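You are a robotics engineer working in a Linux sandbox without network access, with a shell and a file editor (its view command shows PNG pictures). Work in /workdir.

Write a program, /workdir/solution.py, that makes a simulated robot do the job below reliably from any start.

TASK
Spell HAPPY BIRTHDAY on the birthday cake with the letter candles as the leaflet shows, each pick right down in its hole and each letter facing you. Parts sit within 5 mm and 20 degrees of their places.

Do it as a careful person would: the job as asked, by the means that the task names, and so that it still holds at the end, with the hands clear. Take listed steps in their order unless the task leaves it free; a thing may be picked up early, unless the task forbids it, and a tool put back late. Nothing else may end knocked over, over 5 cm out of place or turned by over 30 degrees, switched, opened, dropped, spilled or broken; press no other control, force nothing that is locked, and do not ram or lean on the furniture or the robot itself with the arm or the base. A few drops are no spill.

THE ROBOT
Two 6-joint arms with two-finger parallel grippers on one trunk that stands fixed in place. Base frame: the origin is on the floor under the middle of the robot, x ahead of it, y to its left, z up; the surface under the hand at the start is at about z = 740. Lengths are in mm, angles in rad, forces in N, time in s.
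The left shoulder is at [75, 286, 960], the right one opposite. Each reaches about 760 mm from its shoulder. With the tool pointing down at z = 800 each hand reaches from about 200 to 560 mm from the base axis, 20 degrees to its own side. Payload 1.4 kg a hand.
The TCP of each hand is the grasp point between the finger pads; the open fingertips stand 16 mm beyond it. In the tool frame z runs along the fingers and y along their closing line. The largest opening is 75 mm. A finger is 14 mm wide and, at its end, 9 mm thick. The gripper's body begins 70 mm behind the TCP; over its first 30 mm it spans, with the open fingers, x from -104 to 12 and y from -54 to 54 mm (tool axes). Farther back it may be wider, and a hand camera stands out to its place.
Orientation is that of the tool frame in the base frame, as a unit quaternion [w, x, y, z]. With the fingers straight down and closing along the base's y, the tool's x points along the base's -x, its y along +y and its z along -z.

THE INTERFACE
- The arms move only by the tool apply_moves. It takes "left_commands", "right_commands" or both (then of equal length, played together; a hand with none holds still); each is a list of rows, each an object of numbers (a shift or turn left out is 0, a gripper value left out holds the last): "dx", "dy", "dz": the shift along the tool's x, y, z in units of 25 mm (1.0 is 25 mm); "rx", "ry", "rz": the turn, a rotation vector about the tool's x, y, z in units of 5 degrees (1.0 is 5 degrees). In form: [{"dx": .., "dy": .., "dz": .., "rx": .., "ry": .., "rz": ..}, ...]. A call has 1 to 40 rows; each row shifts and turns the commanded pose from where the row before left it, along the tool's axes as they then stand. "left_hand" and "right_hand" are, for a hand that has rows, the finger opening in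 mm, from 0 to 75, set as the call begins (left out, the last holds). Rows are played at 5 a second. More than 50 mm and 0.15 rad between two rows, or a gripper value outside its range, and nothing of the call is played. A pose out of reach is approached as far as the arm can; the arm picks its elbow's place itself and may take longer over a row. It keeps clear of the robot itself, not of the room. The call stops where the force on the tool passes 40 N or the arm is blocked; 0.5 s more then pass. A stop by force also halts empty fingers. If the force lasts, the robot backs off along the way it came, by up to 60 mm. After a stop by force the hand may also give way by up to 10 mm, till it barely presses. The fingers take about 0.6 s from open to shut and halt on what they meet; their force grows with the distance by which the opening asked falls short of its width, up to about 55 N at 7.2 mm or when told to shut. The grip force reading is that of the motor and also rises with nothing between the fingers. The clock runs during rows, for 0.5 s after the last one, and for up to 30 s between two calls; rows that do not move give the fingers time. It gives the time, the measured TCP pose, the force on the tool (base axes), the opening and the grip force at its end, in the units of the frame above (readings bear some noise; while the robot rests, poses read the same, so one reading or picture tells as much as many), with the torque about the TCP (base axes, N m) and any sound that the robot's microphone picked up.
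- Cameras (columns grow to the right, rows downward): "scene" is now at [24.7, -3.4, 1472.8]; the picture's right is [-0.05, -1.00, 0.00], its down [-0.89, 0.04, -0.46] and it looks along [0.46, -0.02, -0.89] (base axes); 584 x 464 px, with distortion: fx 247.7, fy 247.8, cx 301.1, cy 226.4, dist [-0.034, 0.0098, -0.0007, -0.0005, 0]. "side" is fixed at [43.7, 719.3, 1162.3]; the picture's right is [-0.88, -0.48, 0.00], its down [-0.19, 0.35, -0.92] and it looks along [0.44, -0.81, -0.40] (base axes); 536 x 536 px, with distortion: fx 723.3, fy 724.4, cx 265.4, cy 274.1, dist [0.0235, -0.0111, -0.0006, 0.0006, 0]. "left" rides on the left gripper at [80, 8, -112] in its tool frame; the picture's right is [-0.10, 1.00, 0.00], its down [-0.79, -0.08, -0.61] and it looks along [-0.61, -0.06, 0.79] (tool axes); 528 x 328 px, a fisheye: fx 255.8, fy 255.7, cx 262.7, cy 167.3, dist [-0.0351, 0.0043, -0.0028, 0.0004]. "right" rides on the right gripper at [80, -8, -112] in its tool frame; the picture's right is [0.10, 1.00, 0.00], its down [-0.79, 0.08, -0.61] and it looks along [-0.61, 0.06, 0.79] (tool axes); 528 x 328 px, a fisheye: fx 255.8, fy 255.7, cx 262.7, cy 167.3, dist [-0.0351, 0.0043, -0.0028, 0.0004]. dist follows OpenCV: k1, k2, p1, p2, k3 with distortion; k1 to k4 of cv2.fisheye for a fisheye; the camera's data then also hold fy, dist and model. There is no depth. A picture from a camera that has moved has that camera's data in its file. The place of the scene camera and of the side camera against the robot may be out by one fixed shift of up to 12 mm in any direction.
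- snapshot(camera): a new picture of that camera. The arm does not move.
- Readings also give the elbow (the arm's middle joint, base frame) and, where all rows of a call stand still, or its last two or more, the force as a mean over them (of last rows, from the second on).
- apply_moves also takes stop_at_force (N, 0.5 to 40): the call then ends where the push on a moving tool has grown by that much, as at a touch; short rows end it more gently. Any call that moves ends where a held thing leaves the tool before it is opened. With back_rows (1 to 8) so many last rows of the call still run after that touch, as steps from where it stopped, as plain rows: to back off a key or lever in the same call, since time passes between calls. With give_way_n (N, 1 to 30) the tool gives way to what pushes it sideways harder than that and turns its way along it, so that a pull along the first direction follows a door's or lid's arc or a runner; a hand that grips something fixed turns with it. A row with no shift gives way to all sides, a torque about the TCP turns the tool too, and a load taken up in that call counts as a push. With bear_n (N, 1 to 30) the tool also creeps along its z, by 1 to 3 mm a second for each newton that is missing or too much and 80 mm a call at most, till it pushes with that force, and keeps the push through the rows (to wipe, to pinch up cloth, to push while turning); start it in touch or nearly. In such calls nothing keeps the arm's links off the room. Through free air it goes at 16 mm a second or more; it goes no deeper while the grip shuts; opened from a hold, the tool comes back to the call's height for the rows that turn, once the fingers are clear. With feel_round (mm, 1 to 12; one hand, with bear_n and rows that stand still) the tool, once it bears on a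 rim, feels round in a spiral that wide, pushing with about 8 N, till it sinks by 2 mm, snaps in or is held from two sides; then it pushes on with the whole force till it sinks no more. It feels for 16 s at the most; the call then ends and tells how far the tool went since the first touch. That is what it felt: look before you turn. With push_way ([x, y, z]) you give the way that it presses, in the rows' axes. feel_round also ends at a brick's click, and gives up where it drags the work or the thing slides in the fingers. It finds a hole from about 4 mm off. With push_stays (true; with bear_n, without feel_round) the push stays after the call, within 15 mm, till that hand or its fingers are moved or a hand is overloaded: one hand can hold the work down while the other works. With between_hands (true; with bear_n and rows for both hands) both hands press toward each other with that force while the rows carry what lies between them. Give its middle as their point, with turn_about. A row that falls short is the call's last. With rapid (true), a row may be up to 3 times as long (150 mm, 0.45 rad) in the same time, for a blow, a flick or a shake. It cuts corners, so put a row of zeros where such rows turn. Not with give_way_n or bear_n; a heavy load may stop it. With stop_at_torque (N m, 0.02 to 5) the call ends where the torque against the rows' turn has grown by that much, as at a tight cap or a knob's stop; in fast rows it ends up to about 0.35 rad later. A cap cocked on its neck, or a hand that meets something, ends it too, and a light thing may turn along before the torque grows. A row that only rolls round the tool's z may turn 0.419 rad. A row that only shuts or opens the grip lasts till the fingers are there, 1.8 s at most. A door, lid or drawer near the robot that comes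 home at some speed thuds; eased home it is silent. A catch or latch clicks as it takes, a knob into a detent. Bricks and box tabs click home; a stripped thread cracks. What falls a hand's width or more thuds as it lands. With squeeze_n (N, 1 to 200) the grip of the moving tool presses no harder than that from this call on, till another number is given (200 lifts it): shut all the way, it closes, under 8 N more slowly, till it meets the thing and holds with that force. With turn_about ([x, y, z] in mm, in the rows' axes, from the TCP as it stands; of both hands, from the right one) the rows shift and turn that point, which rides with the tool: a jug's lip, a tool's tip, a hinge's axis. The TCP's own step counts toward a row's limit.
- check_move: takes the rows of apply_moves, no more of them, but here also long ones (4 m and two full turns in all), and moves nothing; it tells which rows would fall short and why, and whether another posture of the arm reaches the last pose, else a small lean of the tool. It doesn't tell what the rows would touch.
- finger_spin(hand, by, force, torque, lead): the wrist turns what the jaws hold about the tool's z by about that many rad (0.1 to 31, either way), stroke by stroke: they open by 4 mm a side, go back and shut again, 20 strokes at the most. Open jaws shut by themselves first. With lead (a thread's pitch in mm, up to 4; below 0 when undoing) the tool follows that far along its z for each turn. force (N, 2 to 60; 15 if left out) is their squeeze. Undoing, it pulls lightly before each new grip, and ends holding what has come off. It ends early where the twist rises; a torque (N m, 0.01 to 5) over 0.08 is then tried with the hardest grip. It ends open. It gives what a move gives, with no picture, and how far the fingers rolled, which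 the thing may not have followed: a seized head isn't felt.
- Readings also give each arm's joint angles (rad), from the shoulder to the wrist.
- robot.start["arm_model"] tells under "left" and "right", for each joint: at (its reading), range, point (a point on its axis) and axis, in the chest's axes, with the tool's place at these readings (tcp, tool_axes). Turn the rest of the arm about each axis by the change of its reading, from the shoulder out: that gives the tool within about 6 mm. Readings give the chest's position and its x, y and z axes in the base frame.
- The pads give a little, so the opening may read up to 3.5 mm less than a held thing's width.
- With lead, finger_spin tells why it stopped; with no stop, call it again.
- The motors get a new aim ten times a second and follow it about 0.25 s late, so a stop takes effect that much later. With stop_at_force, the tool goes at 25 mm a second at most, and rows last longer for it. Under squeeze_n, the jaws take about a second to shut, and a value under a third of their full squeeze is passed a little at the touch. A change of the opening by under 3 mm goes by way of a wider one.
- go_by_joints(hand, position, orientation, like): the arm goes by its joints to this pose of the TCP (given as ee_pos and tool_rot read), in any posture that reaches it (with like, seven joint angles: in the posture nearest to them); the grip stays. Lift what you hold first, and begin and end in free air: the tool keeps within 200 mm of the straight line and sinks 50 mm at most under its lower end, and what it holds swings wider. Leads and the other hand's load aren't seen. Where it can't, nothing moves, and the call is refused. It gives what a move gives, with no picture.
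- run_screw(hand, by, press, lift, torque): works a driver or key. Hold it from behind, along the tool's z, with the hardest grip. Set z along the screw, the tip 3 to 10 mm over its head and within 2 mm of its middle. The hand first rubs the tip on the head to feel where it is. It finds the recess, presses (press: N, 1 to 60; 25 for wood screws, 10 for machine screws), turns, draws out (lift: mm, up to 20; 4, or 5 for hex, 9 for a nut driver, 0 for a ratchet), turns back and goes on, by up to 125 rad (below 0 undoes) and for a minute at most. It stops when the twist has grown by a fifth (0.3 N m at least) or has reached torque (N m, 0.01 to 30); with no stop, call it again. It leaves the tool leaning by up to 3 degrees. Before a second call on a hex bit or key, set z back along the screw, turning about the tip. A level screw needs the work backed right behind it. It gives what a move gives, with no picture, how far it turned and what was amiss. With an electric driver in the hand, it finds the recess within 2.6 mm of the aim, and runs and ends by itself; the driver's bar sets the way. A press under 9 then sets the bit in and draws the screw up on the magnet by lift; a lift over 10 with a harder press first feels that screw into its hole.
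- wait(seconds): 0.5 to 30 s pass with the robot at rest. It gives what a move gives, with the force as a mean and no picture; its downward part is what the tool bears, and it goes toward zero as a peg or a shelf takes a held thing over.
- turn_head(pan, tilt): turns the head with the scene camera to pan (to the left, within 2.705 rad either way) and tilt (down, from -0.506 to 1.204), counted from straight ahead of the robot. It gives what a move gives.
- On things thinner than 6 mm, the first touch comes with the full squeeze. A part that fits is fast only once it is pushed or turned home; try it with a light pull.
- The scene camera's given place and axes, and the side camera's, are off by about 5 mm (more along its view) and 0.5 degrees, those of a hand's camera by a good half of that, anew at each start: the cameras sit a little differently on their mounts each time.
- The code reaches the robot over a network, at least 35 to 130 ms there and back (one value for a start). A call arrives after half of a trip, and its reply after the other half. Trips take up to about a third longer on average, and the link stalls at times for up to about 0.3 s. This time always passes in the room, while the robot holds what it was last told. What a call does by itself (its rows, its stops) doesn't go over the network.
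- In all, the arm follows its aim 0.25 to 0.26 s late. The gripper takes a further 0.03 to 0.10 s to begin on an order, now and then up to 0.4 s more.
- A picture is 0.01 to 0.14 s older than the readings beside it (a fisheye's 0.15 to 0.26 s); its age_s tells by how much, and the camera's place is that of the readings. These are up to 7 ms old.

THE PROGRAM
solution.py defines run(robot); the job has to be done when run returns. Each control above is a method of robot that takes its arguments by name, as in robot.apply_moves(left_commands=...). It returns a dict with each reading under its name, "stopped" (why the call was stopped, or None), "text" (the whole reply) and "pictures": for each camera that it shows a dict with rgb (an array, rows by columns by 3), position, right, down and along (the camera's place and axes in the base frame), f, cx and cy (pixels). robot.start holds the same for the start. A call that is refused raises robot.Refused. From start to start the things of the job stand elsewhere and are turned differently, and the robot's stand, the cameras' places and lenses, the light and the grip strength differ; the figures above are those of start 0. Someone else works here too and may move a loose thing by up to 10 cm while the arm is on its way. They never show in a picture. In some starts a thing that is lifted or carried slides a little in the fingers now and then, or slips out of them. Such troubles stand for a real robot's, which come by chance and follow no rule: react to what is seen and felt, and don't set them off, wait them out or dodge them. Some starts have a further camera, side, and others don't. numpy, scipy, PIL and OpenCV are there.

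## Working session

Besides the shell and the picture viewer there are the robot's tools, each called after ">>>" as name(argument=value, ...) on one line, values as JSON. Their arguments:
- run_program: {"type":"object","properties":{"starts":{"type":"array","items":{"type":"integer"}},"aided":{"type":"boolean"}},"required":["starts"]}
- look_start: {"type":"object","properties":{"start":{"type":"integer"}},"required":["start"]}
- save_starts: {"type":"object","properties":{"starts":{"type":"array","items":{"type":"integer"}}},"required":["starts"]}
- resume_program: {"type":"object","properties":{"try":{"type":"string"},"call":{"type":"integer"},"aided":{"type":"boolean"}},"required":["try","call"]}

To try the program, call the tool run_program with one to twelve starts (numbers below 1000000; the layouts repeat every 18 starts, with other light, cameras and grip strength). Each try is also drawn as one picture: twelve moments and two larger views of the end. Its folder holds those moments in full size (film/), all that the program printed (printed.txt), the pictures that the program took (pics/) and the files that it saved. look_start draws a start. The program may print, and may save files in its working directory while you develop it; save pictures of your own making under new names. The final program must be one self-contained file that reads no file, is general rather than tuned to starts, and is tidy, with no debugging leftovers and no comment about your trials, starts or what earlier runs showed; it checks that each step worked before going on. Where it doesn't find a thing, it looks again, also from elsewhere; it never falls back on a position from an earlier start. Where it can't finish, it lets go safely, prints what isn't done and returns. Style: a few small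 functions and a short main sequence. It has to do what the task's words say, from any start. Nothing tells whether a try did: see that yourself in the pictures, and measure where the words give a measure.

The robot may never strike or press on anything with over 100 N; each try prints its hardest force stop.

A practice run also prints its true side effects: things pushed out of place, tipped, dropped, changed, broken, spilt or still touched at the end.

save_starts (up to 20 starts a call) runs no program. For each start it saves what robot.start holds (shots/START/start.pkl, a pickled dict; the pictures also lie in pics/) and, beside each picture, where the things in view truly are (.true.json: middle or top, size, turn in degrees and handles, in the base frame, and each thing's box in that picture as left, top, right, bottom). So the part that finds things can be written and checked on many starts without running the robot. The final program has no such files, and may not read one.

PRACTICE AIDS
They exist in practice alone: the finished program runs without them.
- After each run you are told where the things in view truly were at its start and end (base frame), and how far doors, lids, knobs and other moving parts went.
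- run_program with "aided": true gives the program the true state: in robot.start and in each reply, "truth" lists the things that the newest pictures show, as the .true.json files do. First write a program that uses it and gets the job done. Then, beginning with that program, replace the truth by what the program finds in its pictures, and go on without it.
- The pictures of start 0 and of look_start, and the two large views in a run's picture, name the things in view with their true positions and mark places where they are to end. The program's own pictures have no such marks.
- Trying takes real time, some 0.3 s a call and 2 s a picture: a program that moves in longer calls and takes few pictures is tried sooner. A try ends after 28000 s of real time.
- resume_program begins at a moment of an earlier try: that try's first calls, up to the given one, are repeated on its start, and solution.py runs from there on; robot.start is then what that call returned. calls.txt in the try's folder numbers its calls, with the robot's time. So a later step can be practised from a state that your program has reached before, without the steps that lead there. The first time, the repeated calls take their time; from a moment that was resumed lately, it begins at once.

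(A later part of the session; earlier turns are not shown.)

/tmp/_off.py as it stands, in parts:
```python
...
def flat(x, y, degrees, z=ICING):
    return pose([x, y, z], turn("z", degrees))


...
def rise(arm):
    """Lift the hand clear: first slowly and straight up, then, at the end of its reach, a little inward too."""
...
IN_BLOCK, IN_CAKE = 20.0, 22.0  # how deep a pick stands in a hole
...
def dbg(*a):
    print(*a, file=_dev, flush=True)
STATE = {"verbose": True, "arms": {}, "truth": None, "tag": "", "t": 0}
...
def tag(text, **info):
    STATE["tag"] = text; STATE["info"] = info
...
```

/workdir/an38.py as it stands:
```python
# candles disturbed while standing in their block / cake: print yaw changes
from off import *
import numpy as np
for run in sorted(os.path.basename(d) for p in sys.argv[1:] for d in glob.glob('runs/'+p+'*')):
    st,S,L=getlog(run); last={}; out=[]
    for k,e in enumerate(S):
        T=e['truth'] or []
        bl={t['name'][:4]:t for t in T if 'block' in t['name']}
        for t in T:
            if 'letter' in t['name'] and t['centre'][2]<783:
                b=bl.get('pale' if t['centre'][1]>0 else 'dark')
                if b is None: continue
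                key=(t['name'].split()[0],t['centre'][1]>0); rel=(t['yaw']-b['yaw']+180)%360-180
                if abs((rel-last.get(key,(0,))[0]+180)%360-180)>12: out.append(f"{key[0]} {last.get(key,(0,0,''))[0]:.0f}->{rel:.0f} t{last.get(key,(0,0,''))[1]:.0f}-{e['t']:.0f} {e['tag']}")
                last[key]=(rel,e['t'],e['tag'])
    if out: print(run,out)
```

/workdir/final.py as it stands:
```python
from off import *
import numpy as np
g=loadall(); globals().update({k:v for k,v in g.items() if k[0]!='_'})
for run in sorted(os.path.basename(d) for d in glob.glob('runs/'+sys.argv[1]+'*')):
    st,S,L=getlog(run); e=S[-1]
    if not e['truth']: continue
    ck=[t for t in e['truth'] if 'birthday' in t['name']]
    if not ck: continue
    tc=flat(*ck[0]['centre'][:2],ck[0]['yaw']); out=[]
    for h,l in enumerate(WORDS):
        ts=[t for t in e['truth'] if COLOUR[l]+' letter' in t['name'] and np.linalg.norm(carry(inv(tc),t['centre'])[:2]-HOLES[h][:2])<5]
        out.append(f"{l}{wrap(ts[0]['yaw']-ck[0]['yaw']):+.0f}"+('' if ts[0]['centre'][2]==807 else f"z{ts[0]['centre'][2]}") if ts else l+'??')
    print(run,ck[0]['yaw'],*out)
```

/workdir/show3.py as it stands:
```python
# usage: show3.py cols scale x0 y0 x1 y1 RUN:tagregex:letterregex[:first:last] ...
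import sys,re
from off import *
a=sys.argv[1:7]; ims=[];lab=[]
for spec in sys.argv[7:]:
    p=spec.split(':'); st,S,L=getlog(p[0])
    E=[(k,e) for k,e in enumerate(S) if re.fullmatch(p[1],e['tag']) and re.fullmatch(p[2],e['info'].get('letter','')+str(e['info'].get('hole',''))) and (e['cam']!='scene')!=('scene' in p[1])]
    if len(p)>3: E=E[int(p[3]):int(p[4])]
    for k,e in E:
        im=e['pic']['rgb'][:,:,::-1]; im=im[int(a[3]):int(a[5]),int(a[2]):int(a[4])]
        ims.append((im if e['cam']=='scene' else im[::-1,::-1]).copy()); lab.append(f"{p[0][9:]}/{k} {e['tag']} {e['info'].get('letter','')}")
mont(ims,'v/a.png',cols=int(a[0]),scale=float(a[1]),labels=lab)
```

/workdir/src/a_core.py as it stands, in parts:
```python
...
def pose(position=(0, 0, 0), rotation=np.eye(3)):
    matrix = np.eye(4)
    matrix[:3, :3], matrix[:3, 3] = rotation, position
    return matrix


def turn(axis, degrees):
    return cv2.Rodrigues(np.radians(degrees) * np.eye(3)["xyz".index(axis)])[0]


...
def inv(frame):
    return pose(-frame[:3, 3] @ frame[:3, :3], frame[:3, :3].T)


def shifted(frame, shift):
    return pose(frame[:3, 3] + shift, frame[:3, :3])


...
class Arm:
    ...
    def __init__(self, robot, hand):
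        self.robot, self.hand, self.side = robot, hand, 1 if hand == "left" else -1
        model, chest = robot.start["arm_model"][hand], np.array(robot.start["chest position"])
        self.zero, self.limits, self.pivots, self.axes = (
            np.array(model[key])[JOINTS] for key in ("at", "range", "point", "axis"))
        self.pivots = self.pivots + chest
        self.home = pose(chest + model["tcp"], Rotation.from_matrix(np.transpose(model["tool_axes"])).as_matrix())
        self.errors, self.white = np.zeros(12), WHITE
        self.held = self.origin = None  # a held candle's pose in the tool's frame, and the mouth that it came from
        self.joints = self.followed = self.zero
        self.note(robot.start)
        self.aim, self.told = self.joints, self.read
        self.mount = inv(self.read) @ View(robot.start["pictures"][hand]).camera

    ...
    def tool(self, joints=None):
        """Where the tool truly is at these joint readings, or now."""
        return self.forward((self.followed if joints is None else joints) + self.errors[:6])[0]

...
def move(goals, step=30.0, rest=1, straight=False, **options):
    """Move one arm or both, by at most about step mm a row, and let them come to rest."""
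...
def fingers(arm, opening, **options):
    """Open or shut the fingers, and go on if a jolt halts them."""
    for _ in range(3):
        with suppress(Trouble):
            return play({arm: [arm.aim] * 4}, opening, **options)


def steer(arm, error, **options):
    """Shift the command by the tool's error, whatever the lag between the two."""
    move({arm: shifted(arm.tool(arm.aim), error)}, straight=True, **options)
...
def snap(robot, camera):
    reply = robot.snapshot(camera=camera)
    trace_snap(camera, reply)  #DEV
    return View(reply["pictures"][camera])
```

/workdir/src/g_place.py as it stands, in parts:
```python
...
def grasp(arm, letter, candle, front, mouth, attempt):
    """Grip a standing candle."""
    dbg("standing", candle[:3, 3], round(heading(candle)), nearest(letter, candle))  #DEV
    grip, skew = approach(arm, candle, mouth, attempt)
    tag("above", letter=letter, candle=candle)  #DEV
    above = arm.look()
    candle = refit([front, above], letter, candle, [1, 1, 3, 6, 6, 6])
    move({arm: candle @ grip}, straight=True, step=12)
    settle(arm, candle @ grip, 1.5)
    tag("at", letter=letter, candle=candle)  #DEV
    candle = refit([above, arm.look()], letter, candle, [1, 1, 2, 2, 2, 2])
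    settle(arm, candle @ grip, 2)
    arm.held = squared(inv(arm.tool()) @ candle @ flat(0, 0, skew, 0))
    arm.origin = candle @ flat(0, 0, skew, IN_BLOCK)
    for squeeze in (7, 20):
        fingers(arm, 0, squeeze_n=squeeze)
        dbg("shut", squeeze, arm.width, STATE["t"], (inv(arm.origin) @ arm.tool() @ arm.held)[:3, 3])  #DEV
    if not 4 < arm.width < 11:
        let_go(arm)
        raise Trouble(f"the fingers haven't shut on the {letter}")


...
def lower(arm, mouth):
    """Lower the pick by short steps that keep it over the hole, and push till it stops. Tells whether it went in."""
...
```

>>> run_program(starts=[34,78,101,102,103,104,105,106], aided=true)

```text
start 34: the program ran to its end; ended at 848 s after 600 calls; force stops 0; side effects: none; picture: runs/021_start34/film.png
truly, at the start (base frame, mm): birthday cake middle [398.0, -52.0, 785.0], turned -83.0 degrees; red letter candle middle [371.0, -319.0, 779.0], turned -94.0 degrees; yellow letter candle middle [342.0, 255.0, 779.0], turned -88.0 degrees; blue letter candle middle [410.0, 309.0, 779.0], turned -88.0 degrees; blue letter candle middle [443.0, -296.0, 779.0], turned -94.0 degrees; green letter candle middle [340.0, 307.0, 779.0], turned -88.0 degrees; orange letter candle middle [413.0, 257.0, 779.0], turned -88.0 degrees; purple letter candle middle [364.0, -422.0, 779.0], turned -94.0 degrees; teal letter candle middle [339.0, 359.0, 779.0], turned -88.0 degrees; pink letter candle middle [436.0, -400.0, 779.0], turned -94.0 degrees; red letter candle middle [408.0, 361.0, 779.0], turned -88.0 degrees; brown letter candle middle [375.0, -266.0, 779.0], turned -94.0 degrees; yellow letter candle middle [439.0, -348.0, 779.0], turned -94.0 degrees; green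 letter candle middle [367.0, -370.0, 779.0], turned -94.0 degrees; dark candle block middle [420.0, -348.0, 755.0], turned -94.0 degrees; pale candle block middle [391.0, 308.0, 755.0], turned -88.0 degrees
truly, at the end (base frame, mm): birthday cake middle [396.0, 20.0, 785.0], turned -89.0 degrees; red letter candle middle [365.0, 5.0, 807.0], turned -89.0 degrees; yellow letter candle middle [422.0, 48.0, 807.0], turned -88.0 degrees; blue letter candle middle [423.0, 21.0, 807.0], turned -89.0 degrees; blue letter candle middle [424.0, -5.0, 807.0], turned -89.0 degrees; green letter candle middle [423.0, -33.0, 807.0], turned -88.0 degrees; orange letter candle middle [364.0, 113.0, 807.0], turned -88.0 degrees; purple letter candle middle [365.0, 86.0, 807.0], turned -89.0 degrees; teal letter candle middle [365.0, 60.0, 807.0], turned -88.0 degrees; pink letter candle middle [366.0, 33.0, 807.0], turned -89.0 degrees; red letter candle middle [421.0, 74.0, 807.0], turned -89.0 degrees; brown letter candle middle [367.0, -20.0, 807.0], turned -88.0 degrees; yellow letter candle middle [367.0, -46.0, 807.0], turned -88.0 degrees; green letter candle middle [368.0, -73.0, 807.0], turned -89.0 degrees; dark candle block middle [419.0, -347.0, 755.0], turned -94.0 degrees; pale candle block middle [390.0, 308.0, 755.0], turned -88.0 degrees
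The cake reads HAPPY BIRTHDAY.

start 78: the program ran to its end; ended at 984 s after 745 calls; force stops 0; side effects: none; picture: runs/021_start78/film.png
truly, at the start (base frame, mm): birthday cake middle [321.0, 20.0, 785.0], turned 164.0 degrees; red letter candle middle [284.0, -211.0, 779.0], turned -108.0 degrees; yellow letter candle middle [228.0, 222.0, 779.0], turned -66.0 degrees; blue letter candle middle [271.0, 299.0, 779.0], turned -66.0 degrees; blue letter candle middle [359.0, -207.0, 779.0], turned -108.0 degrees; green letter candle middle [207.0, 270.0, 779.0], turned -66.0 degrees; orange letter candle middle [293.0, 252.0, 779.0], turned -66.0 degrees; purple letter candle middle [251.0, -308.0, 779.0], turned -108.0 degrees; teal letter candle middle [186.0, 317.0, 779.0], turned -66.0 degrees; pink letter candle middle [326.0, -306.0, 779.0], turned -108.0 degrees; red letter candle middle [249.0, 346.0, 779.0], turned -66.0 degrees; brown letter candle middle [301.0, -160.0, 779.0], turned -108.0 degrees; yellow letter candle middle [342.0, -256.0, 779.0], turned -108.0 degrees; green letter candle middle [268.0, -259.0, 779.0], turned -108.0 degrees; dark candle block middle [324.0, -251.0, 755.0], turned -108.0 degrees; pale candle block middle [253.0, 290.0, 755.0], turned -66.0 degrees
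truly, at the end (base frame, mm): birthday cake middle [419.0, 22.0, 785.0], turned -91.0 degrees; red letter candle middle [389.0, 9.0, 807.0], turned -91.0 degrees; yellow letter candle middle [446.0, 50.0, 807.0], turned -91.0 degrees; blue letter candle middle [446.0, 23.0, 807.0], turned -91.0 degrees; blue letter candle middle [446.0, -3.0, 807.0], turned -91.0 degrees; green letter candle middle [445.0, -30.0, 807.0], turned -90.0 degrees; orange letter candle middle [390.0, 116.0, 807.0], turned -90.0 degrees; purple letter candle middle [390.0, 90.0, 807.0], turned -91.0 degrees; teal letter candle middle [390.0, 63.0, 807.0], turned -91.0 degrees; pink letter candle middle [389.0, 37.0, 807.0], turned -91.0 degrees; red letter candle middle [446.0, 76.0, 807.0], turned -90.0 degrees; brown letter candle middle [389.0, -18.0, 807.0], turned -90.0 degrees; yellow letter candle middle [388.0, -43.0, 807.0], turned -90.0 degrees; green letter candle middle [388.0, -69.0, 807.0], turned -90.0 degrees; pale candle block middle [295.0, 291.0, 755.0], turned -65.0 degrees; dark candle block middle [324.0, -251.0, 755.0], turned -109.0 degrees
7 R the R isn't where it should be
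The cake reads HAPPY BIRTHDAY.

start 101: the program ran to its end; ended at 934 s after 635 calls; force stops 0; side effects: none; picture: runs/021_start101/film.png
truly, at the start (base frame, mm): birthday cake middle [504.0, 31.0, 785.0], turned -173.0 degrees; red letter candle middle [527.0, -240.0, 779.0], turned -112.0 degrees; yellow letter candle middle [455.0, 302.0, 779.0], turned -104.0 degrees; blue letter candle middle [536.0, 335.0, 779.0], turned -104.0 degrees; blue letter candle middle [602.0, -242.0, 779.0], turned -112.0 degrees; green letter candle middle [468.0, 352.0, 779.0], turned -104.0 degrees; orange letter candle middle [524.0, 285.0, 779.0], turned -104.0 degrees; purple letter candle middle [487.0, -335.0, 779.0], turned -112.0 degrees; teal letter candle middle [481.0, 403.0, 779.0], turned -104.0 degrees; pink letter candle middle [562.0, -338.0, 779.0], turned -112.0 degrees; red letter candle middle [548.0, 386.0, 779.0], turned -104.0 degrees; brown letter candle middle [548.0, -191.0, 779.0], turned -112.0 degrees; yellow letter candle middle [582.0, -290.0, 779.0], turned -112.0 degrees; green letter candle middle [507.0, -287.0, 779.0], turned -112.0 degrees; pale candle block middle [517.0, 339.0, 755.0], turned -104.0 degrees; dark candle block middle [564.0, -283.0, 755.0], turned -112.0 degrees
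truly, at the end (base frame, mm): birthday cake middle [408.0, 5.0, 785.0], turned -95.0 degrees; red letter candle middle [378.0, -5.0, 807.0], turned -95.0 degrees; yellow letter candle middle [437.0, 30.0, 807.0], turned -95.0 degrees; blue letter candle middle [435.0, 4.0, 807.0], turned -95.0 degrees; blue letter candle middle [433.0, -23.0, 807.0], turned -95.0 degrees; green letter candle middle [431.0, -51.0, 807.0], turned -94.0 degrees; orange letter candle middle [386.0, 101.0, 807.0], turned -95.0 degrees; purple letter candle middle [383.0, 75.0, 807.0], turned -95.0 degrees; teal letter candle middle [382.0, 48.0, 807.0], turned -95.0 degrees; pink letter candle middle [379.0, 22.0, 807.0], turned -95.0 degrees; red letter candle middle [439.0, 56.0, 807.0], turned -95.0 degrees; brown letter candle middle [375.0, -31.0, 807.0], turned -95.0 degrees; yellow letter candle middle [372.0, -59.0, 807.0], turned -94.0 degrees; green letter candle middle [371.0, -86.0, 807.0], turned -95.0 degrees; pale candle block middle [517.0, 339.0, 755.0], turned -104.0 degrees; dark candle block middle [529.0, -283.0, 755.0], turned -115.0 degrees
The cake reads HAPPY BIRTHDAY.

start 102: the program ran to its end; ended at 843 s after 584 calls; force stops 0; side effects: none; picture: runs/021_start102/film.png
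truly, at the start (base frame, mm): birthday cake middle [380.0, 91.0, 785.0], turned -92.0 degrees; red letter candle middle [446.0, -152.0, 779.0], turned -96.0 degrees; yellow letter candle middle [397.0, 319.0, 779.0], turned -62.0 degrees; blue letter candle middle [435.0, 398.0, 779.0], turned -62.0 degrees; blue letter candle middle [519.0, -132.0, 779.0], turned -96.0 degrees; green letter candle middle [373.0, 365.0, 779.0], turned -62.0 degrees; orange letter candle middle [460.0, 352.0, 779.0], turned -62.0 degrees; purple letter candle middle [435.0, -254.0, 779.0], turned -96.0 degrees; teal letter candle middle [349.0, 411.0, 779.0], turned -62.0 degrees; pink letter candle middle [507.0, -236.0, 779.0], turned -96.0 degrees; red letter candle middle [410.0, 444.0, 779.0], turned -62.0 degrees; brown letter candle middle [453.0, -99.0, 779.0], turned -96.0 degrees; yellow letter candle middle [513.0, -184.0, 779.0], turned -96.0 degrees; green letter candle middle [441.0, -202.0, 779.0], turned -96.0 degrees; pale candle block middle [418.0, 388.0, 755.0], turned -62.0 degrees; dark candle block middle [494.0, -182.0, 755.0], turned -96.0 degrees
truly, at the end (base frame, mm): birthday cake middle [380.0, 91.0, 785.0], turned -92.0 degrees; red letter candle middle [349.0, 78.0, 807.0], turned -92.0 degrees; yellow letter candle middle [408.0, 117.0, 807.0], turned -92.0 degrees; blue letter candle middle [406.0, 91.0, 807.0], turned -91.0 degrees; blue letter candle middle [406.0, 65.0, 807.0], turned -92.0 degrees; green letter candle middle [405.0, 38.0, 807.0], turned -91.0 degrees; orange letter candle middle [353.0, 185.0, 807.0], turned -91.0 degrees; purple letter candle middle [352.0, 159.0, 807.0], turned -92.0 degrees; teal letter candle middle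 [351.0, 133.0, 807.0], turned -91.0 degrees; pink letter candle middle [351.0, 106.0, 807.0], turned -92.0 degrees; red letter candle middle [408.0, 144.0, 807.0], turned -92.0 degrees; brown letter candle middle [349.0, 53.0, 807.0], turned -92.0 degrees; yellow letter candle middle [348.0, 27.0, 807.0], turned -92.0 degrees; green letter candle middle [347.0, 0.0, 807.0], turned -92.0 degrees; pale candle block middle [418.0, 388.0, 755.0], turned -62.0 degrees
The cake reads HAPPY BIRTHDAY.

start 103: the program ran to its end; ended at 913 s after 600 calls; force stops 0; side effects: none; picture: runs/021_start103/film.png
truly, at the start (base frame, mm): birthday cake middle [346.0, 74.0, 785.0], turned 161.0 degrees; red letter candle middle [365.0, -310.0, 779.0], turned -53.0 degrees; yellow letter candle middle [240.0, 349.0, 779.0], turned -107.0 degrees; blue letter candle middle [323.0, 378.0, 779.0], turned -107.0 degrees; blue letter candle middle [405.0, -246.0, 779.0], turned -53.0 degrees; green letter candle middle [255.0, 399.0, 779.0], turned -107.0 degrees; orange letter candle middle [308.0, 328.0, 779.0], turned -107.0 degrees; purple letter candle middle [427.0, -392.0, 779.0], turned -53.0 degrees; teal letter candle middle [271.0, 448.0, 779.0], turned -107.0 degrees; pink letter candle middle [468.0, -329.0, 779.0], turned -53.0 degrees; red letter candle middle [338.0, 427.0, 779.0], turned -107.0 degrees; brown letter candle middle [334.0, -267.0, 779.0], turned -53.0 degrees; yellow letter candle middle [436.0, -288.0, 779.0], turned -53.0 degrees; green letter candle middle [396.0, -351.0, 779.0], turned -53.0 degrees; dark candle block middle [421.0, -300.0, 755.0], turned -53.0 degrees; pale candle block middle [304.0, 383.0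, 755.0], turned -107.0 degrees
truly, at the end (base frame, mm): birthday cake middle [379.0, 18.0, 785.0], turned -92.0 degrees; red letter candle middle [350.0, 5.0, 807.0], turned -92.0 degrees; yellow letter candle middle [406.0, 44.0, 807.0], turned -91.0 degrees; blue letter candle middle [406.0, 18.0, 807.0], turned -92.0 degrees; blue letter candle middle [405.0, -9.0, 807.0], turned -92.0 degrees; green letter candle middle [405.0, -35.0, 807.0], turned -91.0 degrees; orange letter candle middle [352.0, 112.0, 807.0], turned -92.0 degrees; purple letter candle middle [352.0, 86.0, 807.0], turned -89.0 degrees; teal letter candle middle [351.0, 59.0, 807.0], turned -91.0 degrees; pink letter candle middle [349.0, 33.0, 807.0], turned -92.0 degrees; red letter candle middle [407.0, 70.0, 807.0], turned -92.0 degrees; brown letter candle middle [349.0, -20.0, 807.0], turned -92.0 degrees; yellow letter candle middle [347.0, -47.0, 807.0], turned -89.0 degrees; green letter candle middle [346.0, -73.0, 807.0], turned -93.0 degrees; pale candle block middle [304.0, 383.0, 755.0], turned -107.0 degrees; dark candle block middle [421.0, -300.0, 755.0], turned -53.0 degrees
The cake reads HAPPY BIRTHDAY.

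start 104: the program ran to its end; ended at 942 s after 625 calls; force stops 0; side effects: none; picture: runs/021_start104/film.png
truly, at the start (base frame, mm): birthday cake middle [350.0, 91.0, 785.0], turned 35.0 degrees; red letter candle middle [327.0, -203.0, 779.0], turned -85.0 degrees; yellow letter candle middle [394.0, 373.0, 779.0], turned -99.0 degrees; blue letter candle middle [472.0, 414.0, 779.0], turned -99.0 degrees; blue letter candle middle [395.0, -170.0, 779.0], turned -85.0 degrees; green letter candle middle [402.0, 425.0, 779.0], turned -99.0 degrees; orange letter candle middle [465.0, 362.0, 779.0], turned -99.0 degrees; purple letter candle middle [336.0, -305.0, 779.0], turned -85.0 degrees; teal letter candle middle [411.0, 476.0, 779.0], turned -99.0 degrees; pink letter candle middle [403.0, -274.0, 779.0], turned -85.0 degrees; red letter candle middle [480.0, 465.0, 779.0], turned -99.0 degrees; brown letter candle middle [323.0, -150.0, 779.0], turned -85.0 degrees; yellow letter candle middle [399.0, -222.0, 779.0], turned -85.0 degrees; green letter candle middle [331.0, -254.0, 779.0], turned -85.0 degrees; dark candle block middle [380.0, -224.0, 755.0], turned -85.0 degrees; pale candle block middle [452.0, 416.0, 755.0], turned -99.0 degrees
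truly, at the end (base frame, mm): birthday cake middle [413.0, 45.0, 785.0], turned -92.0 degrees; red letter candle middle [382.0, 32.0, 807.0], turned -92.0 degrees; yellow letter candle middle [441.0, 71.0, 807.0], turned -92.0 degrees; blue letter candle middle [440.0, 45.0, 807.0], turned -92.0 degrees; blue letter candle middle [439.0, 18.0, 807.0], turned -93.0 degrees; green letter candle middle [438.0, -10.0, 807.0], turned -92.0 degrees; orange letter candle middle [387.0, 139.0, 807.0], turned -92.0 degrees; purple letter candle middle [387.0, 113.0, 807.0], turned -93.0 degrees; teal letter candle middle [385.0, 86.0, 807.0], turned -92.0 degrees; pink letter candle middle [384.0, 60.0, 807.0], turned -92.0 degrees; red letter candle middle [443.0, 98.0, 807.0], turned -92.0 degrees; brown letter candle middle [382.0, 7.0, 807.0], turned -92.0 degrees; yellow letter candle middle [381.0, -19.0, 807.0], turned -92.0 degrees; green letter candle middle [380.0, -46.0, 807.0], turned -92.0 degrees; pale candle block middle [452.0, 416.0, 755.0], turned -99.0 degrees; dark candle block middle [380.0, -224.0, 755.0], turned -85.0 degrees
The cake reads HAPPY BIRTHDAY.

start 105: the program ran to its end; ended at 854 s after 610 calls; force stops 0; side effects: none; picture: runs/021_start105/film.png
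truly, at the start (base frame, mm): birthday cake middle [338.0, 78.0, 785.0], turned -171.0 degrees; red letter candle middle [339.0, -286.0, 779.0], turned -61.0 degrees; yellow letter candle middle [277.0, 314.0, 779.0], turned -78.0 degrees; blue letter candle middle [336.0, 380.0, 779.0], turned -78.0 degrees; blue letter candle middle [388.0, -227.0, 779.0], turned -61.0 degrees; green letter candle middle [267.0, 365.0, 779.0], turned -78.0 degrees; orange letter candle middle [347.0, 329.0, 779.0], turned -78.0 degrees; purple letter candle middle [389.0, -376.0, 779.0], turned -61.0 degrees; teal letter candle middle [257.0, 416.0, 779.0], turned -78.0 degrees; pink letter candle middle [438.0, -319.0, 779.0], turned -61.0 degrees; red letter candle middle [325.0, 430.0, 779.0], turned -78.0 degrees; brown letter candle middle [314.0, -239.0, 779.0], turned -61.0 degrees; yellow letter candle middle [412.0, -273.0, 779.0], turned -61.0 degrees; green letter candle middle [364.0, -330.0, 779.0], turned -61.0 degrees; pale candle block middle [317.0, 375.0, 755.0], turned -78.0 degrees; dark candle block middle [396.0, -283.0, 755.0], turned -61.0 degrees
truly, at the end (base frame, mm): birthday cake middle [378.0, 26.0, 785.0], turned -95.0 degrees; red letter candle middle [346.0, 15.0, 807.0], turned -96.0 degrees; yellow letter candle middle [407.0, 51.0, 807.0], turned -95.0 degrees; blue letter candle middle [405.0, 24.0, 807.0], turned -95.0 degrees; blue letter candle middle [403.0, -2.0, 807.0], turned -95.0 degrees; green letter candle middle [400.0, -28.0, 807.0], turned -95.0 degrees; orange letter candle middle [357.0, 122.0, 807.0], turned -95.0 degrees; purple letter candle middle [355.0, 94.0, 807.0], turned -95.0 degrees; teal letter candle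 middle [352.0, 69.0, 807.0], turned -95.0 degrees; pink letter candle middle [349.0, 41.0, 807.0], turned -96.0 degrees; red letter candle middle [409.0, 77.0, 807.0], turned -96.0 degrees; brown letter candle middle [345.0, -10.0, 807.0], turned -95.0 degrees; yellow letter candle middle [342.0, -38.0, 807.0], turned -95.0 degrees; green letter candle middle [340.0, -63.0, 807.0], turned -95.0 degrees; pale candle block middle [317.0, 375.0, 755.0], turned -78.0 degrees; dark candle block middle [396.0, -283.0, 755.0], turned -61.0 degrees
The cake reads HAPPY BIRTHDAY.

start 106: the program ran to its end; ended at 870 s after 590 calls; force stops 0; side effects: none; picture: runs/021_start106/film.png
truly, at the start (base frame, mm): birthday cake middle [398.0, -52.0, 785.0], turned -83.0 degrees; red letter candle middle [371.0, -319.0, 779.0], turned -94.0 degrees; yellow letter candle middle [342.0, 255.0, 779.0], turned -88.0 degrees; blue letter candle middle [410.0, 309.0, 779.0], turned -88.0 degrees; blue letter candle middle [443.0, -296.0, 779.0], turned -94.0 degrees; green letter candle middle [340.0, 307.0, 779.0], turned -88.0 degrees; orange letter candle middle [413.0, 257.0, 779.0], turned -88.0 degrees; purple letter candle middle [364.0, -422.0, 779.0], turned -94.0 degrees; teal letter candle middle [339.0, 359.0, 779.0], turned -88.0 degrees; pink letter candle middle [436.0, -400.0, 779.0], turned -94.0 degrees; red letter candle middle [408.0, 361.0, 779.0], turned -88.0 degrees; brown letter candle middle [375.0, -266.0, 779.0], turned -94.0 degrees; yellow letter candle middle [439.0, -348.0, 779.0], turned -94.0 degrees; green letter candle middle [367.0, -370.0, 779.0], turned -94.0 degrees; dark candle block middle [420.0, -348.0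, 755.0], turned -94.0 degrees; pale candle block middle [391.0, 308.0, 755.0], turned -88.0 degrees
truly, at the end (base frame, mm): birthday cake middle [396.0, 20.0, 785.0], turned -89.0 degrees; red letter candle middle [365.0, 5.0, 807.0], turned -89.0 degrees; yellow letter candle middle [422.0, 47.0, 807.0], turned -89.0 degrees; blue letter candle middle [423.0, 21.0, 807.0], turned -89.0 degrees; blue letter candle middle [424.0, -5.0, 807.0], turned -89.0 degrees; green letter candle middle [424.0, -32.0, 807.0], turned -89.0 degrees; orange letter candle middle [365.0, 113.0, 807.0], turned -89.0 degrees; purple letter candle middle [366.0, 86.0, 807.0], turned -89.0 degrees; teal letter candle middle [366.0, 60.0, 807.0], turned -90.0 degrees; pink letter candle middle [366.0, 34.0, 807.0], turned -89.0 degrees; red letter candle middle [423.0, 74.0, 807.0], turned -90.0 degrees; brown letter candle middle [367.0, -19.0, 807.0], turned -89.0 degrees; yellow letter candle middle [368.0, -47.0, 807.0], turned -89.0 degrees; green letter candle middle [367.0, -72.0, 807.0], turned -89.0 degrees; dark candle block middle [419.0, -348.0, 755.0], turned -94.0 degrees; pale candle block middle [390.0, 308.0, 755.0], turned -88.0 degrees
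The cake reads HAPPY BIRTHDAY.
```

```bash
cd /workdir && grep -h "^shut" runs/021_start{34,78}/dev.txt | head -8; grep -c MISS runs/021_*/dev.txt | tr '\n' ' '; python final.py 021; python an38.py 020 021; cp -r src src_v3; python - <<'E'
p='src/g_place.py'; s=open(p).read()
s=s.replace('''    arm.origin = candle @ flat(0, 0, skew, IN_BLOCK)
''','')
s=s.replace('''        dbg("shut", squeeze, arm.width, STATE["t"], (inv(arm.origin) @ arm.tool() @ arm.held)[:3, 3])  #DEV
''','''    arm.origin = arm.tool() @ arm.held @ pose([0, 0, IN_BLOCK]), arm.held
''')
s=s.replace('''    with suppress(Trouble):
        rise(arm)
        move({arm: shifted(arm.origin, [0, 0, 60]) @ inv(arm.held)})
        for aside in (0, 2, -2, 4, -4):
            if lower(arm, arm.origin @ pose([aside, 0, 0])):
''','''    mouth, arm.held = arm.origin
    with suppress(Trouble):
        rise(arm)
        move({arm: shifted(mouth, [0, 0, 60]) @ inv(arm.held)})
        for aside in (0, 2, -2, 4, -4):
            if lower(arm, mouth @ pose([aside, 0, 0])):
''')
open(p,'w').write(s)
p='src/a_core.py'; s=open(p).read()
s=s.replace('''        self.held = self.origin = None  # a held candle's pose in the tool's frame, and the mouth that it came from
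''','''        self.held = None  # a held candle's pose in the tool's frame
        self.origin = None  # the mouth of the hole that it came from, and how it was held there
''')
open(p,'w').write(s)
E
cat > src/exp10.py <<'E'
job = run
_fetch = fetch
_rng = np.random.default_rng(1)
def fetch(room, hole, attempt):
    arm = _fetch(room, hole, attempt)
    d = np.array([_rng.uniform(-3, 3), 0, _rng.uniform(-6, 1)]); a = _rng.uniform(-10, 10)
    dbg("SLIDE", d, round(a))
    arm.held = pose(d, turn("y", a)) @ arm.held
    return arm
def main(robot):
    STATE['verbose']=False
    job(robot); tag('scene'); snap(robot,'scene')
E
./build.sh exp10
```

```text
shut 7 7.5 153.1 [ -0.3   1.5 -18.3]
shut 20 7.4 154.5 [ -0.1   0.6 -17.8]
shut 7 7.4 203.6 [  0.    1.5 -19.6]
shut 20 7.4 204.9 [  0.    1.5 -19.6]
shut 7 7.6 254.3 [  0.6   1.4 -20.9]
shut 20 7.6 255.6 [  0.6   1.4 -20.9]
shut 7 7.6 308.0 [ -1.   -0.1 -21.2]
shut 20 7.6 309.3 [ -1.   -0.1 -21.2]
runs/021_start101/dev.txt:0 runs/021_start102/dev.txt:2 runs/021_start103/dev.txt:0 runs/021_start104/dev.txt:0 runs/021_start105/dev.txt:0 runs/021_start106/dev.txt:0 runs/021_start34/dev.txt:1 runs/021_start78/dev.txt:0 021_start101 -95.0 H+0 A+0 P+0 P+0 Y+1 B+0 I+0 R+0 T+0 H+0 D+0 A+1 Y+0
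021_start102 -92.0 H+0 A+0 P+1 P+0 Y+1 B+1 I+0 R+1 T+0 H+0 D+0 A+0 Y+0
021_start103 -92.0 H+0 A+1 P+0 P+0 Y+1 B+0 I+3 R+1 T+0 H+0 D+0 A+3 Y-1
021_start104 -92.0 H+0 A+0 P+0 P-1 Y+0 B+0 I-1 R+0 T+0 H+0 D+0 A+0 Y+0
021_start105 -95.0 H-1 A+0 P+0 P+0 Y+0 B+0 I+0 R+0 T-1 H-1 D+0 A+0 Y+0
021_start106 -89.0 H-1 A+0 P+0 P+0 Y+0 B+0 I+0 R-1 T+0 H+0 D+0 A+0 Y+0
021_start34 -89.0 H+0 A+1 P+0 P+0 Y+1 B+1 I+0 R+1 T+0 H+0 D+1 A+1 Y+0
021_start78 -91.0 H+1 A+0 P+0 P+0 Y+1 B+1 I+0 R+0 T+0 H+0 D+1 A+1 Y+1
020_start34 ['blue -1->-136 t249-279 final']
```

>>> run_program(starts=[48,34], aided=true)

```text
start 48: the program ran to its end; ended at 811 s after 592 calls; force stops 0; side effects: none; picture: runs/022_start48/film.png
truly, at the start (base frame, mm): birthday cake middle [380.0, 91.0, 785.0], turned -92.0 degrees; red letter candle middle [446.0, -152.0, 779.0], turned -96.0 degrees; yellow letter candle middle [397.0, 319.0, 779.0], turned -62.0 degrees; blue letter candle middle [435.0, 398.0, 779.0], turned -62.0 degrees; blue letter candle middle [519.0, -132.0, 779.0], turned -96.0 degrees; green letter candle middle [373.0, 365.0, 779.0], turned -62.0 degrees; orange letter candle middle [460.0, 352.0, 779.0], turned -62.0 degrees; purple letter candle middle [435.0, -254.0, 779.0], turned -96.0 degrees; teal letter candle middle [349.0, 411.0, 779.0], turned -62.0 degrees; pink letter candle middle [507.0, -236.0, 779.0], turned -96.0 degrees; red letter candle middle [410.0, 444.0, 779.0], turned -62.0 degrees; brown letter candle middle [453.0, -99.0, 779.0], turned -96.0 degrees; yellow letter candle middle [513.0, -184.0, 779.0], turned -96.0 degrees; green letter candle middle [441.0, -202.0, 779.0], turned -96.0 degrees; pale candle block middle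 [418.0, 388.0, 755.0], turned -62.0 degrees; dark candle block middle [494.0, -182.0, 755.0], turned -96.0 degrees
truly, at the end (base frame, mm): birthday cake middle [359.0, 118.0, 785.0], turned -99.0 degrees; red letter candle middle [446.0, -151.0, 779.0], turned -96.0 degrees; yellow letter candle middle [389.0, 141.0, 807.0], turned -99.0 degrees; blue letter candle middle [386.0, 115.0, 807.0], turned -98.0 degrees; blue letter candle middle [382.0, 88.0, 807.0], turned -99.0 degrees; green letter candle middle [376.0, 61.0, 807.0], turned -98.0 degrees; orange letter candle middle [344.0, 213.0, 807.0], turned -99.0 degrees; purple letter candle middle [340.0, 187.0, 807.0], turned -99.0 degrees; teal letter candle middle [349.0, 411.0, 779.0], turned -62.0 degrees; pink letter candle middle [507.0, -236.0, 779.0], turned -97.0 degrees; red letter candle middle [394.0, 167.0, 807.0], turned -100.0 degrees; brown letter candle middle [453.0, -99.0, 779.0], turned -96.0 degrees; yellow letter candle middle [513.0, -184.0, 779.0], turned -97.0 degrees; green letter candle middle [440.0, -202.0, 779.0], turned -96.0 degrees; pale candle block middle [418.0, 388.0, 755.0], turned -62.0 degrees
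7 R the pick's point isn't to be seen
7 R the pick's point isn't to be seen
7 R the pick's point isn't to be seen
7 R the pick's point isn't to be seen
7 R the pick's point isn't to be seen
Stopped: the pick's point isn't to be seen.
Not done: R in hole 8, T in hole 9, H in hole 10, D in hole 11, A in hole 12, Y in hole 13

start 34: the program ran to its end; ended at 836 s after 614 calls; force stops 0; side effects: none; picture: runs/022_start34/film.png
truly, at the start (base frame, mm): birthday cake middle [398.0, -52.0, 785.0], turned -83.0 degrees; red letter candle middle [371.0, -319.0, 779.0], turned -94.0 degrees; yellow letter candle middle [342.0, 255.0, 779.0], turned -88.0 degrees; blue letter candle middle [410.0, 309.0, 779.0], turned -88.0 degrees; blue letter candle middle [443.0, -296.0, 779.0], turned -94.0 degrees; green letter candle middle [340.0, 307.0, 779.0], turned -88.0 degrees; orange letter candle middle [413.0, 257.0, 779.0], turned -88.0 degrees; purple letter candle middle [364.0, -422.0, 779.0], turned -94.0 degrees; teal letter candle middle [339.0, 359.0, 779.0], turned -88.0 degrees; pink letter candle middle [436.0, -400.0, 779.0], turned -94.0 degrees; red letter candle middle [408.0, 361.0, 779.0], turned -88.0 degrees; brown letter candle middle [375.0, -266.0, 779.0], turned -94.0 degrees; yellow letter candle middle [439.0, -348.0, 779.0], turned -94.0 degrees; green letter candle middle [367.0, -370.0, 779.0], turned -94.0 degrees; dark candle block middle [420.0, -348.0, 755.0], turned -94.0 degrees; pale candle block middle [391.0, 308.0, 755.0], turned -88.0 degrees
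truly, at the end (base frame, mm): birthday cake middle [385.0, 46.0, 785.0], turned -93.0 degrees; red letter candle middle [371.0, -319.0, 779.0], turned -94.0 degrees; yellow letter candle middle [413.0, 71.0, 807.0], turned -93.0 degrees; blue letter candle middle [411.0, 45.0, 807.0], turned -93.0 degrees; blue letter candle middle [411.0, 18.0, 807.0], turned -93.0 degrees; green letter candle middle [408.0, -10.0, 807.0], turned -93.0 degrees; orange letter candle middle [360.0, 139.0, 807.0], turned -93.0 degrees; purple letter candle middle [360.0, 113.0, 807.0], turned -94.0 degrees; teal letter candle middle [339.0, 359.0, 779.0], turned -88.0 degrees; pink letter candle middle [436.0, -400.0, 779.0], turned -94.0 degrees; red letter candle middle [416.0, 98.0, 807.0], turned -94.0 degrees; brown letter candle middle [375.0, -266.0, 779.0], turned -94.0 degrees; yellow letter candle middle [439.0, -348.0, 779.0], turned -94.0 degrees; green letter candle middle [367.0, -370.0, 779.0], turned -94.0 degrees; dark candle block middle [420.0, -348.0, 755.0], turned -94.0 degrees; pale candle block middle [391.0, 308.0, 755.0], turned -88.0 degrees
7 R the pick's point isn't to be seen
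7 R the pick's point isn't to be seen
7 R the pick's point isn't to be seen
7 R the pick's point isn't to be seen
7 R the pick's point isn't to be seen
Stopped: the pick's point isn't to be seen.
Not done: R in hole 8, T in hole 9, H in hole 10, D in hole 11, A in hole 12, Y in hole 13
```

```bash
cd /workdir && grep -E "^(=====|SLIDE|aisle|lower|MISS|placed|TROUBLE)" runs/022_start34/dev.txt | cut -c1-130 | sed 's/^lower.*\] \(\[[^]]*\]\) lag/lower \1 lag/' | head -60; python show3.py 5 1.3 170 0 370 200 '022_start34:aisle:.*:0:15'
```

```text
===== 0 H 96.5
SLIDE [0.1 0.  0.7] -7
aisle tip [ 0.  -0.9 -8.9] w 7.7 ([403.0, 78.0, 849.0], -89.0, 6)
lower [ -0.4  -1.7 -24.6] lag [-0.3 -3.5 15.1]
placed ([424.0, 77.0, 807.0], -89.0, 3)
===== 1 A 180.0
SLIDE [ 2.7  0.  -3.8] -2
aisle tip [0.  0.  2.9] w 8.0 ([403.0, 44.0, 847.0], -89.0, 0)
lower [  0.6   0.3 -18. ] lag [ 1.3  0.1 11.6]
placed ([423.0, 49.0, 807.0], -89.0, 2)
===== 2 P 228.4
SLIDE [ 2.   0.  -3.1] 1
aisle tip [ 0.  -0.1  3.5] w 7.8 ([403.0, 19.0, 849.0], -89.0, 2)
lower [ -0.   -0.2 -22.7] lag [-0.4 -1.7 16.8]
placed ([424.0, 24.0, 807.0], -89.0, 2)
===== 3 P 279.1
SLIDE [-2.8  0.  -0.7] 1
aisle tip [ 0.  -0.3 -5. ] w 7.7 ([406.0, -8.0, 849.0], -89.0, 2)
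lower [  0.7   2.  -26.3] lag [ 3.6  1.7 13.2]
placed ([425.0, -3.0, 807.0], -89.0, 1)
===== 4 Y 334.0
SLIDE [-1.   0.  -0.5] -4
aisle tip [ 0.  -0.4 -4.4] w 7.2 ([402.0, -29.0, 849.0], -89.0, 3)
lower [  0.2  -1.7 -25.2] lag [-1.5 -2.5 14.3]
placed ([425.0, -31.0, 807.0], -89.0, 3)
===== 5 B 388.5
SLIDE [-0.3  0.  -5.1] -2
aisle tip [ 0.  -0.2 -3.5] w 8.1 ([385.0, 114.0, 842.0], -89.0, 2)
lower [ -0.1   0.2 -23.3] lag [-0.1  0.1 16.2]
placed ([366.0, 114.0, 807.0], -89.0, 2)
===== 6 I 435.9
SLIDE [-1.8  0.  -4.2] 5
aisle tip [ 0.   0.2 -0.5] w 7.4 ([392.0, 91.0, 846.0], -89.0, 3)
lower [-0.1  1.5 -0.1] lag [ 2.3  1.6 19.4]
MISS [-2.2 -0.1 -2.1] ([367.0, 91.0, 829.0], -89.0, 3)
aisle tip [ 0.  -0.1  0.4] w 7.4 ([388.0, 90.0, 845.0], -89.0, 3)
lower [ -0.1   0.4 -22.2] lag [ 2.7  0.9 17.3]
placed ([367.0, 88.0, 807.0], -90.0, 3)
===== 7 R 505.6
SLIDE [-1.3  0.  -2.6] 10
aisle tip [0.  0.5 6.3] w 7.6 ([389.0, 58.0, 847.0], -89.0, 12)
lower [ 2.1 -5.1  2.2] lag [ 5.1 -8.9 35.5]
MISS [ 3.4 -0.2 -2.6] ([370.0, 57.0, 828.0], -89.0, 16)
aisle tip [ 0.  -0.3  0.7] w 7.6 ([385.0, 62.0, 842.0], -90.0, 12)
lower [-0.9 -2.4  1.3] lag [-1.6 -3.2 20.7]
MISS [ 1.9 -0.1 -1.5] ([369.0, 63.0, 829.0], -89.0, 13)
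aisle tip [0.  0.1 0. ] w 7.6 ([386.0, 65.0, 842.0], -90.0, 12)
lower [ -1.   -1.  -12.4] lag [-0.4 -1.  17.2]
MISS [-17.1   1.1  13.3] ([367.0, 66.0, 816.0], -89.0, 12)
aisle tip None w 7.6 ([369.0, 65.0, 823.0], -88.0, 9)
TROUBLE the pick's point isn't to be seen [(array([369.4,  56.1, 841.3]), 7.6), (array([ 233. , -477.8,  978.8]), 20.1)]
aisle tip [ 0.   0.  -0.7] w 7.6 ([388.0, 51.0, 831.0], -89.0, 12)
lower [ 1.1 -8.6 -3. ] lag [  2.9 -15.7  37.7]
MISS [-4.1  0.3  3.2] ([368.0, 42.0, 816.0], -90.0, 17)
aisle tip None w 7.6 ([370.0, 44.0, 828.0], -89.0, 12)
TROUBLE the pick's point isn't to be seen [(array([369.6,  37.4, 845.3]), 7.6), (array([ 232.1, -478.1,  979.3]), 20.1)]
aisle tip [ 0.  -0.1  0.5] w 7.6 ([387.0, 50.0, 831.0], -90.0, 12)
lower [-0.5 -3.2  0.2] lag [  7.2 -17.7  34.9]
MISS [ 0.4 -0.  -0.3] ([365.0, 46.0, 816.0], -91.0, 17)
aisle tip None w 7.6 ([368.0, 49.0, 828.0], -89.0, 12)
```

View /workdir/v/a.png

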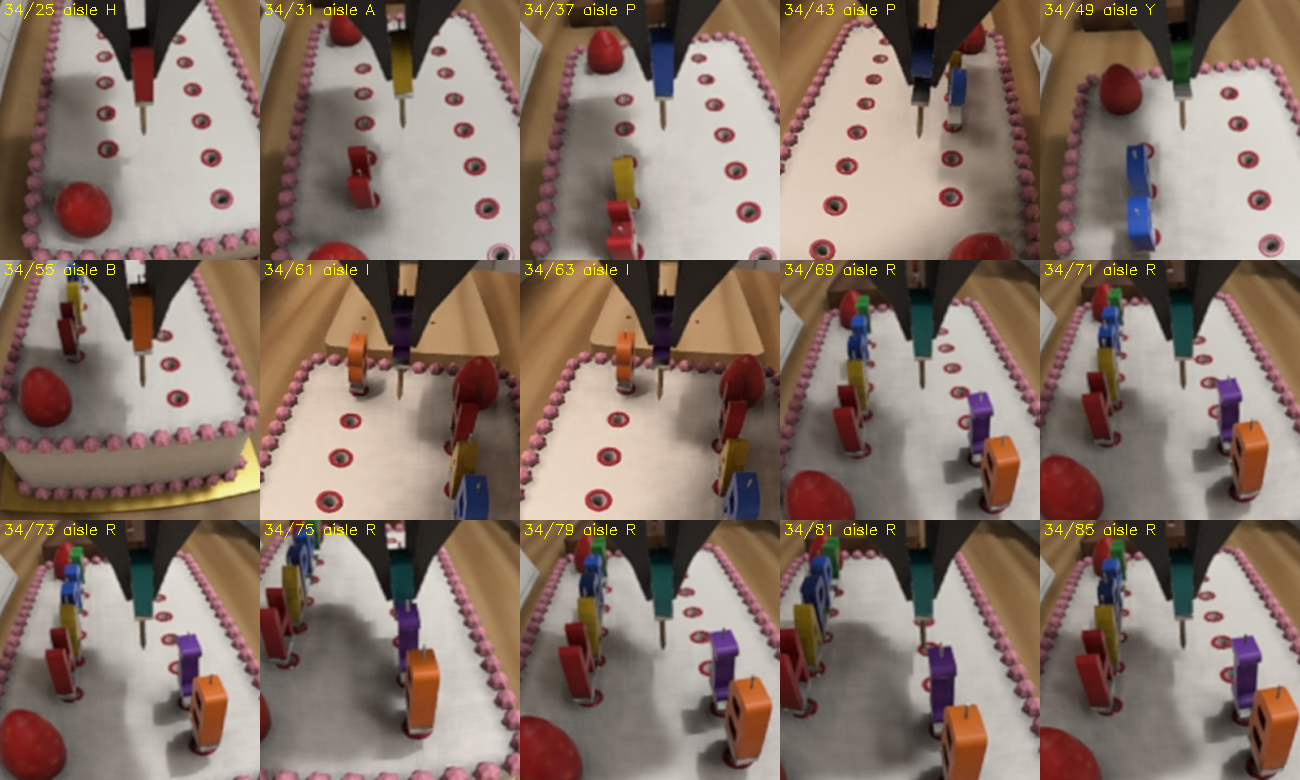

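```bash
cd /workdir && for r in runs/01[89]_* runs/02[01]_*; do [ $r = runs/019_start51 ] && continue; grep -B2 -h "^MISS" $r/dev.txt | grep -E "^(lower|MISS)" | sed 's/^lower.*\] \(\[[^]]*\]\) \(lag\|push\).*/\1/' | paste - - | cut -c1-100; done | head -30; echo; grep -h "^lower" runs/02[01]_*/dev.txt | sed 's/^lower.*\] \[\([^]]*\)\] lag.*/\1/' | awk '$3<-12{print int($3)}' | sort -n | uniq -c | tr '\n' ' '
```

```text
[1.3 1.  2. ]	MISS [-4.7 -0.3 -5.6] ([432.0, -12.0, 829.0], -93.0, 2)
[ 0.3  0.2 -7.2]	MISS [-4.3  0.3  6. ] ([389.0, 66.0, 829.0], -89.0, 2)
[ 0.2  0.3 -6.7]	MISS [5.6 0.3 6.3] ([396.0, -29.0, 829.0], -87.0, 3)
[ 0.   1.  -4.7]	MISS [3.9 0.2 4.4] ([338.0, 9.0, 829.0], -87.0, 3)
[-0.1  1.6  0.4]	MISS [-1.4 -0.1 -1.6] ([389.0, 14.0, 829.0], -90.0, 2)
[0.4 1.1 2.4]	MISS [-3.4 -0.2 -3.8] ([406.0, 0.0, 829.0], -89.0, 2)
[ 1.   0.2 -4.4]	MISS [5.4 0.4 6.2] ([423.0, -6.0, 807.0], -93.0, 2)
[0.3 0.8 0.2]	MISS [-0.8 -0.1 -0.9] ([376.0, -93.0, 829.0], -91.0, 3)
[ 0.8 -0.1 -6.6]	MISS [4.  0.3 5.5] ([405.0, -26.0, 829.0], -94.0, 2)
[ 1.7  0.5 -5.4]	MISS [5.2 0.3 4.6] ([406.0, 91.0, 807.0], -91.0, 1)
[-0.2  0.4 -3.8]	MISS [3.  0.2 3.5] ([349.0, 24.0, 829.0], -92.0, 2)
[ 1.  -0.3 -6.3]	MISS [4.3 0.2 4.9] ([424.0, -9.0, 829.0], -89.0, 2)

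      3 -28       8 -27      18 -26      33 -25      55 -24      45 -23      18 -22      10 -21       2 -20       2 -19       2 -18       2 -16 
```

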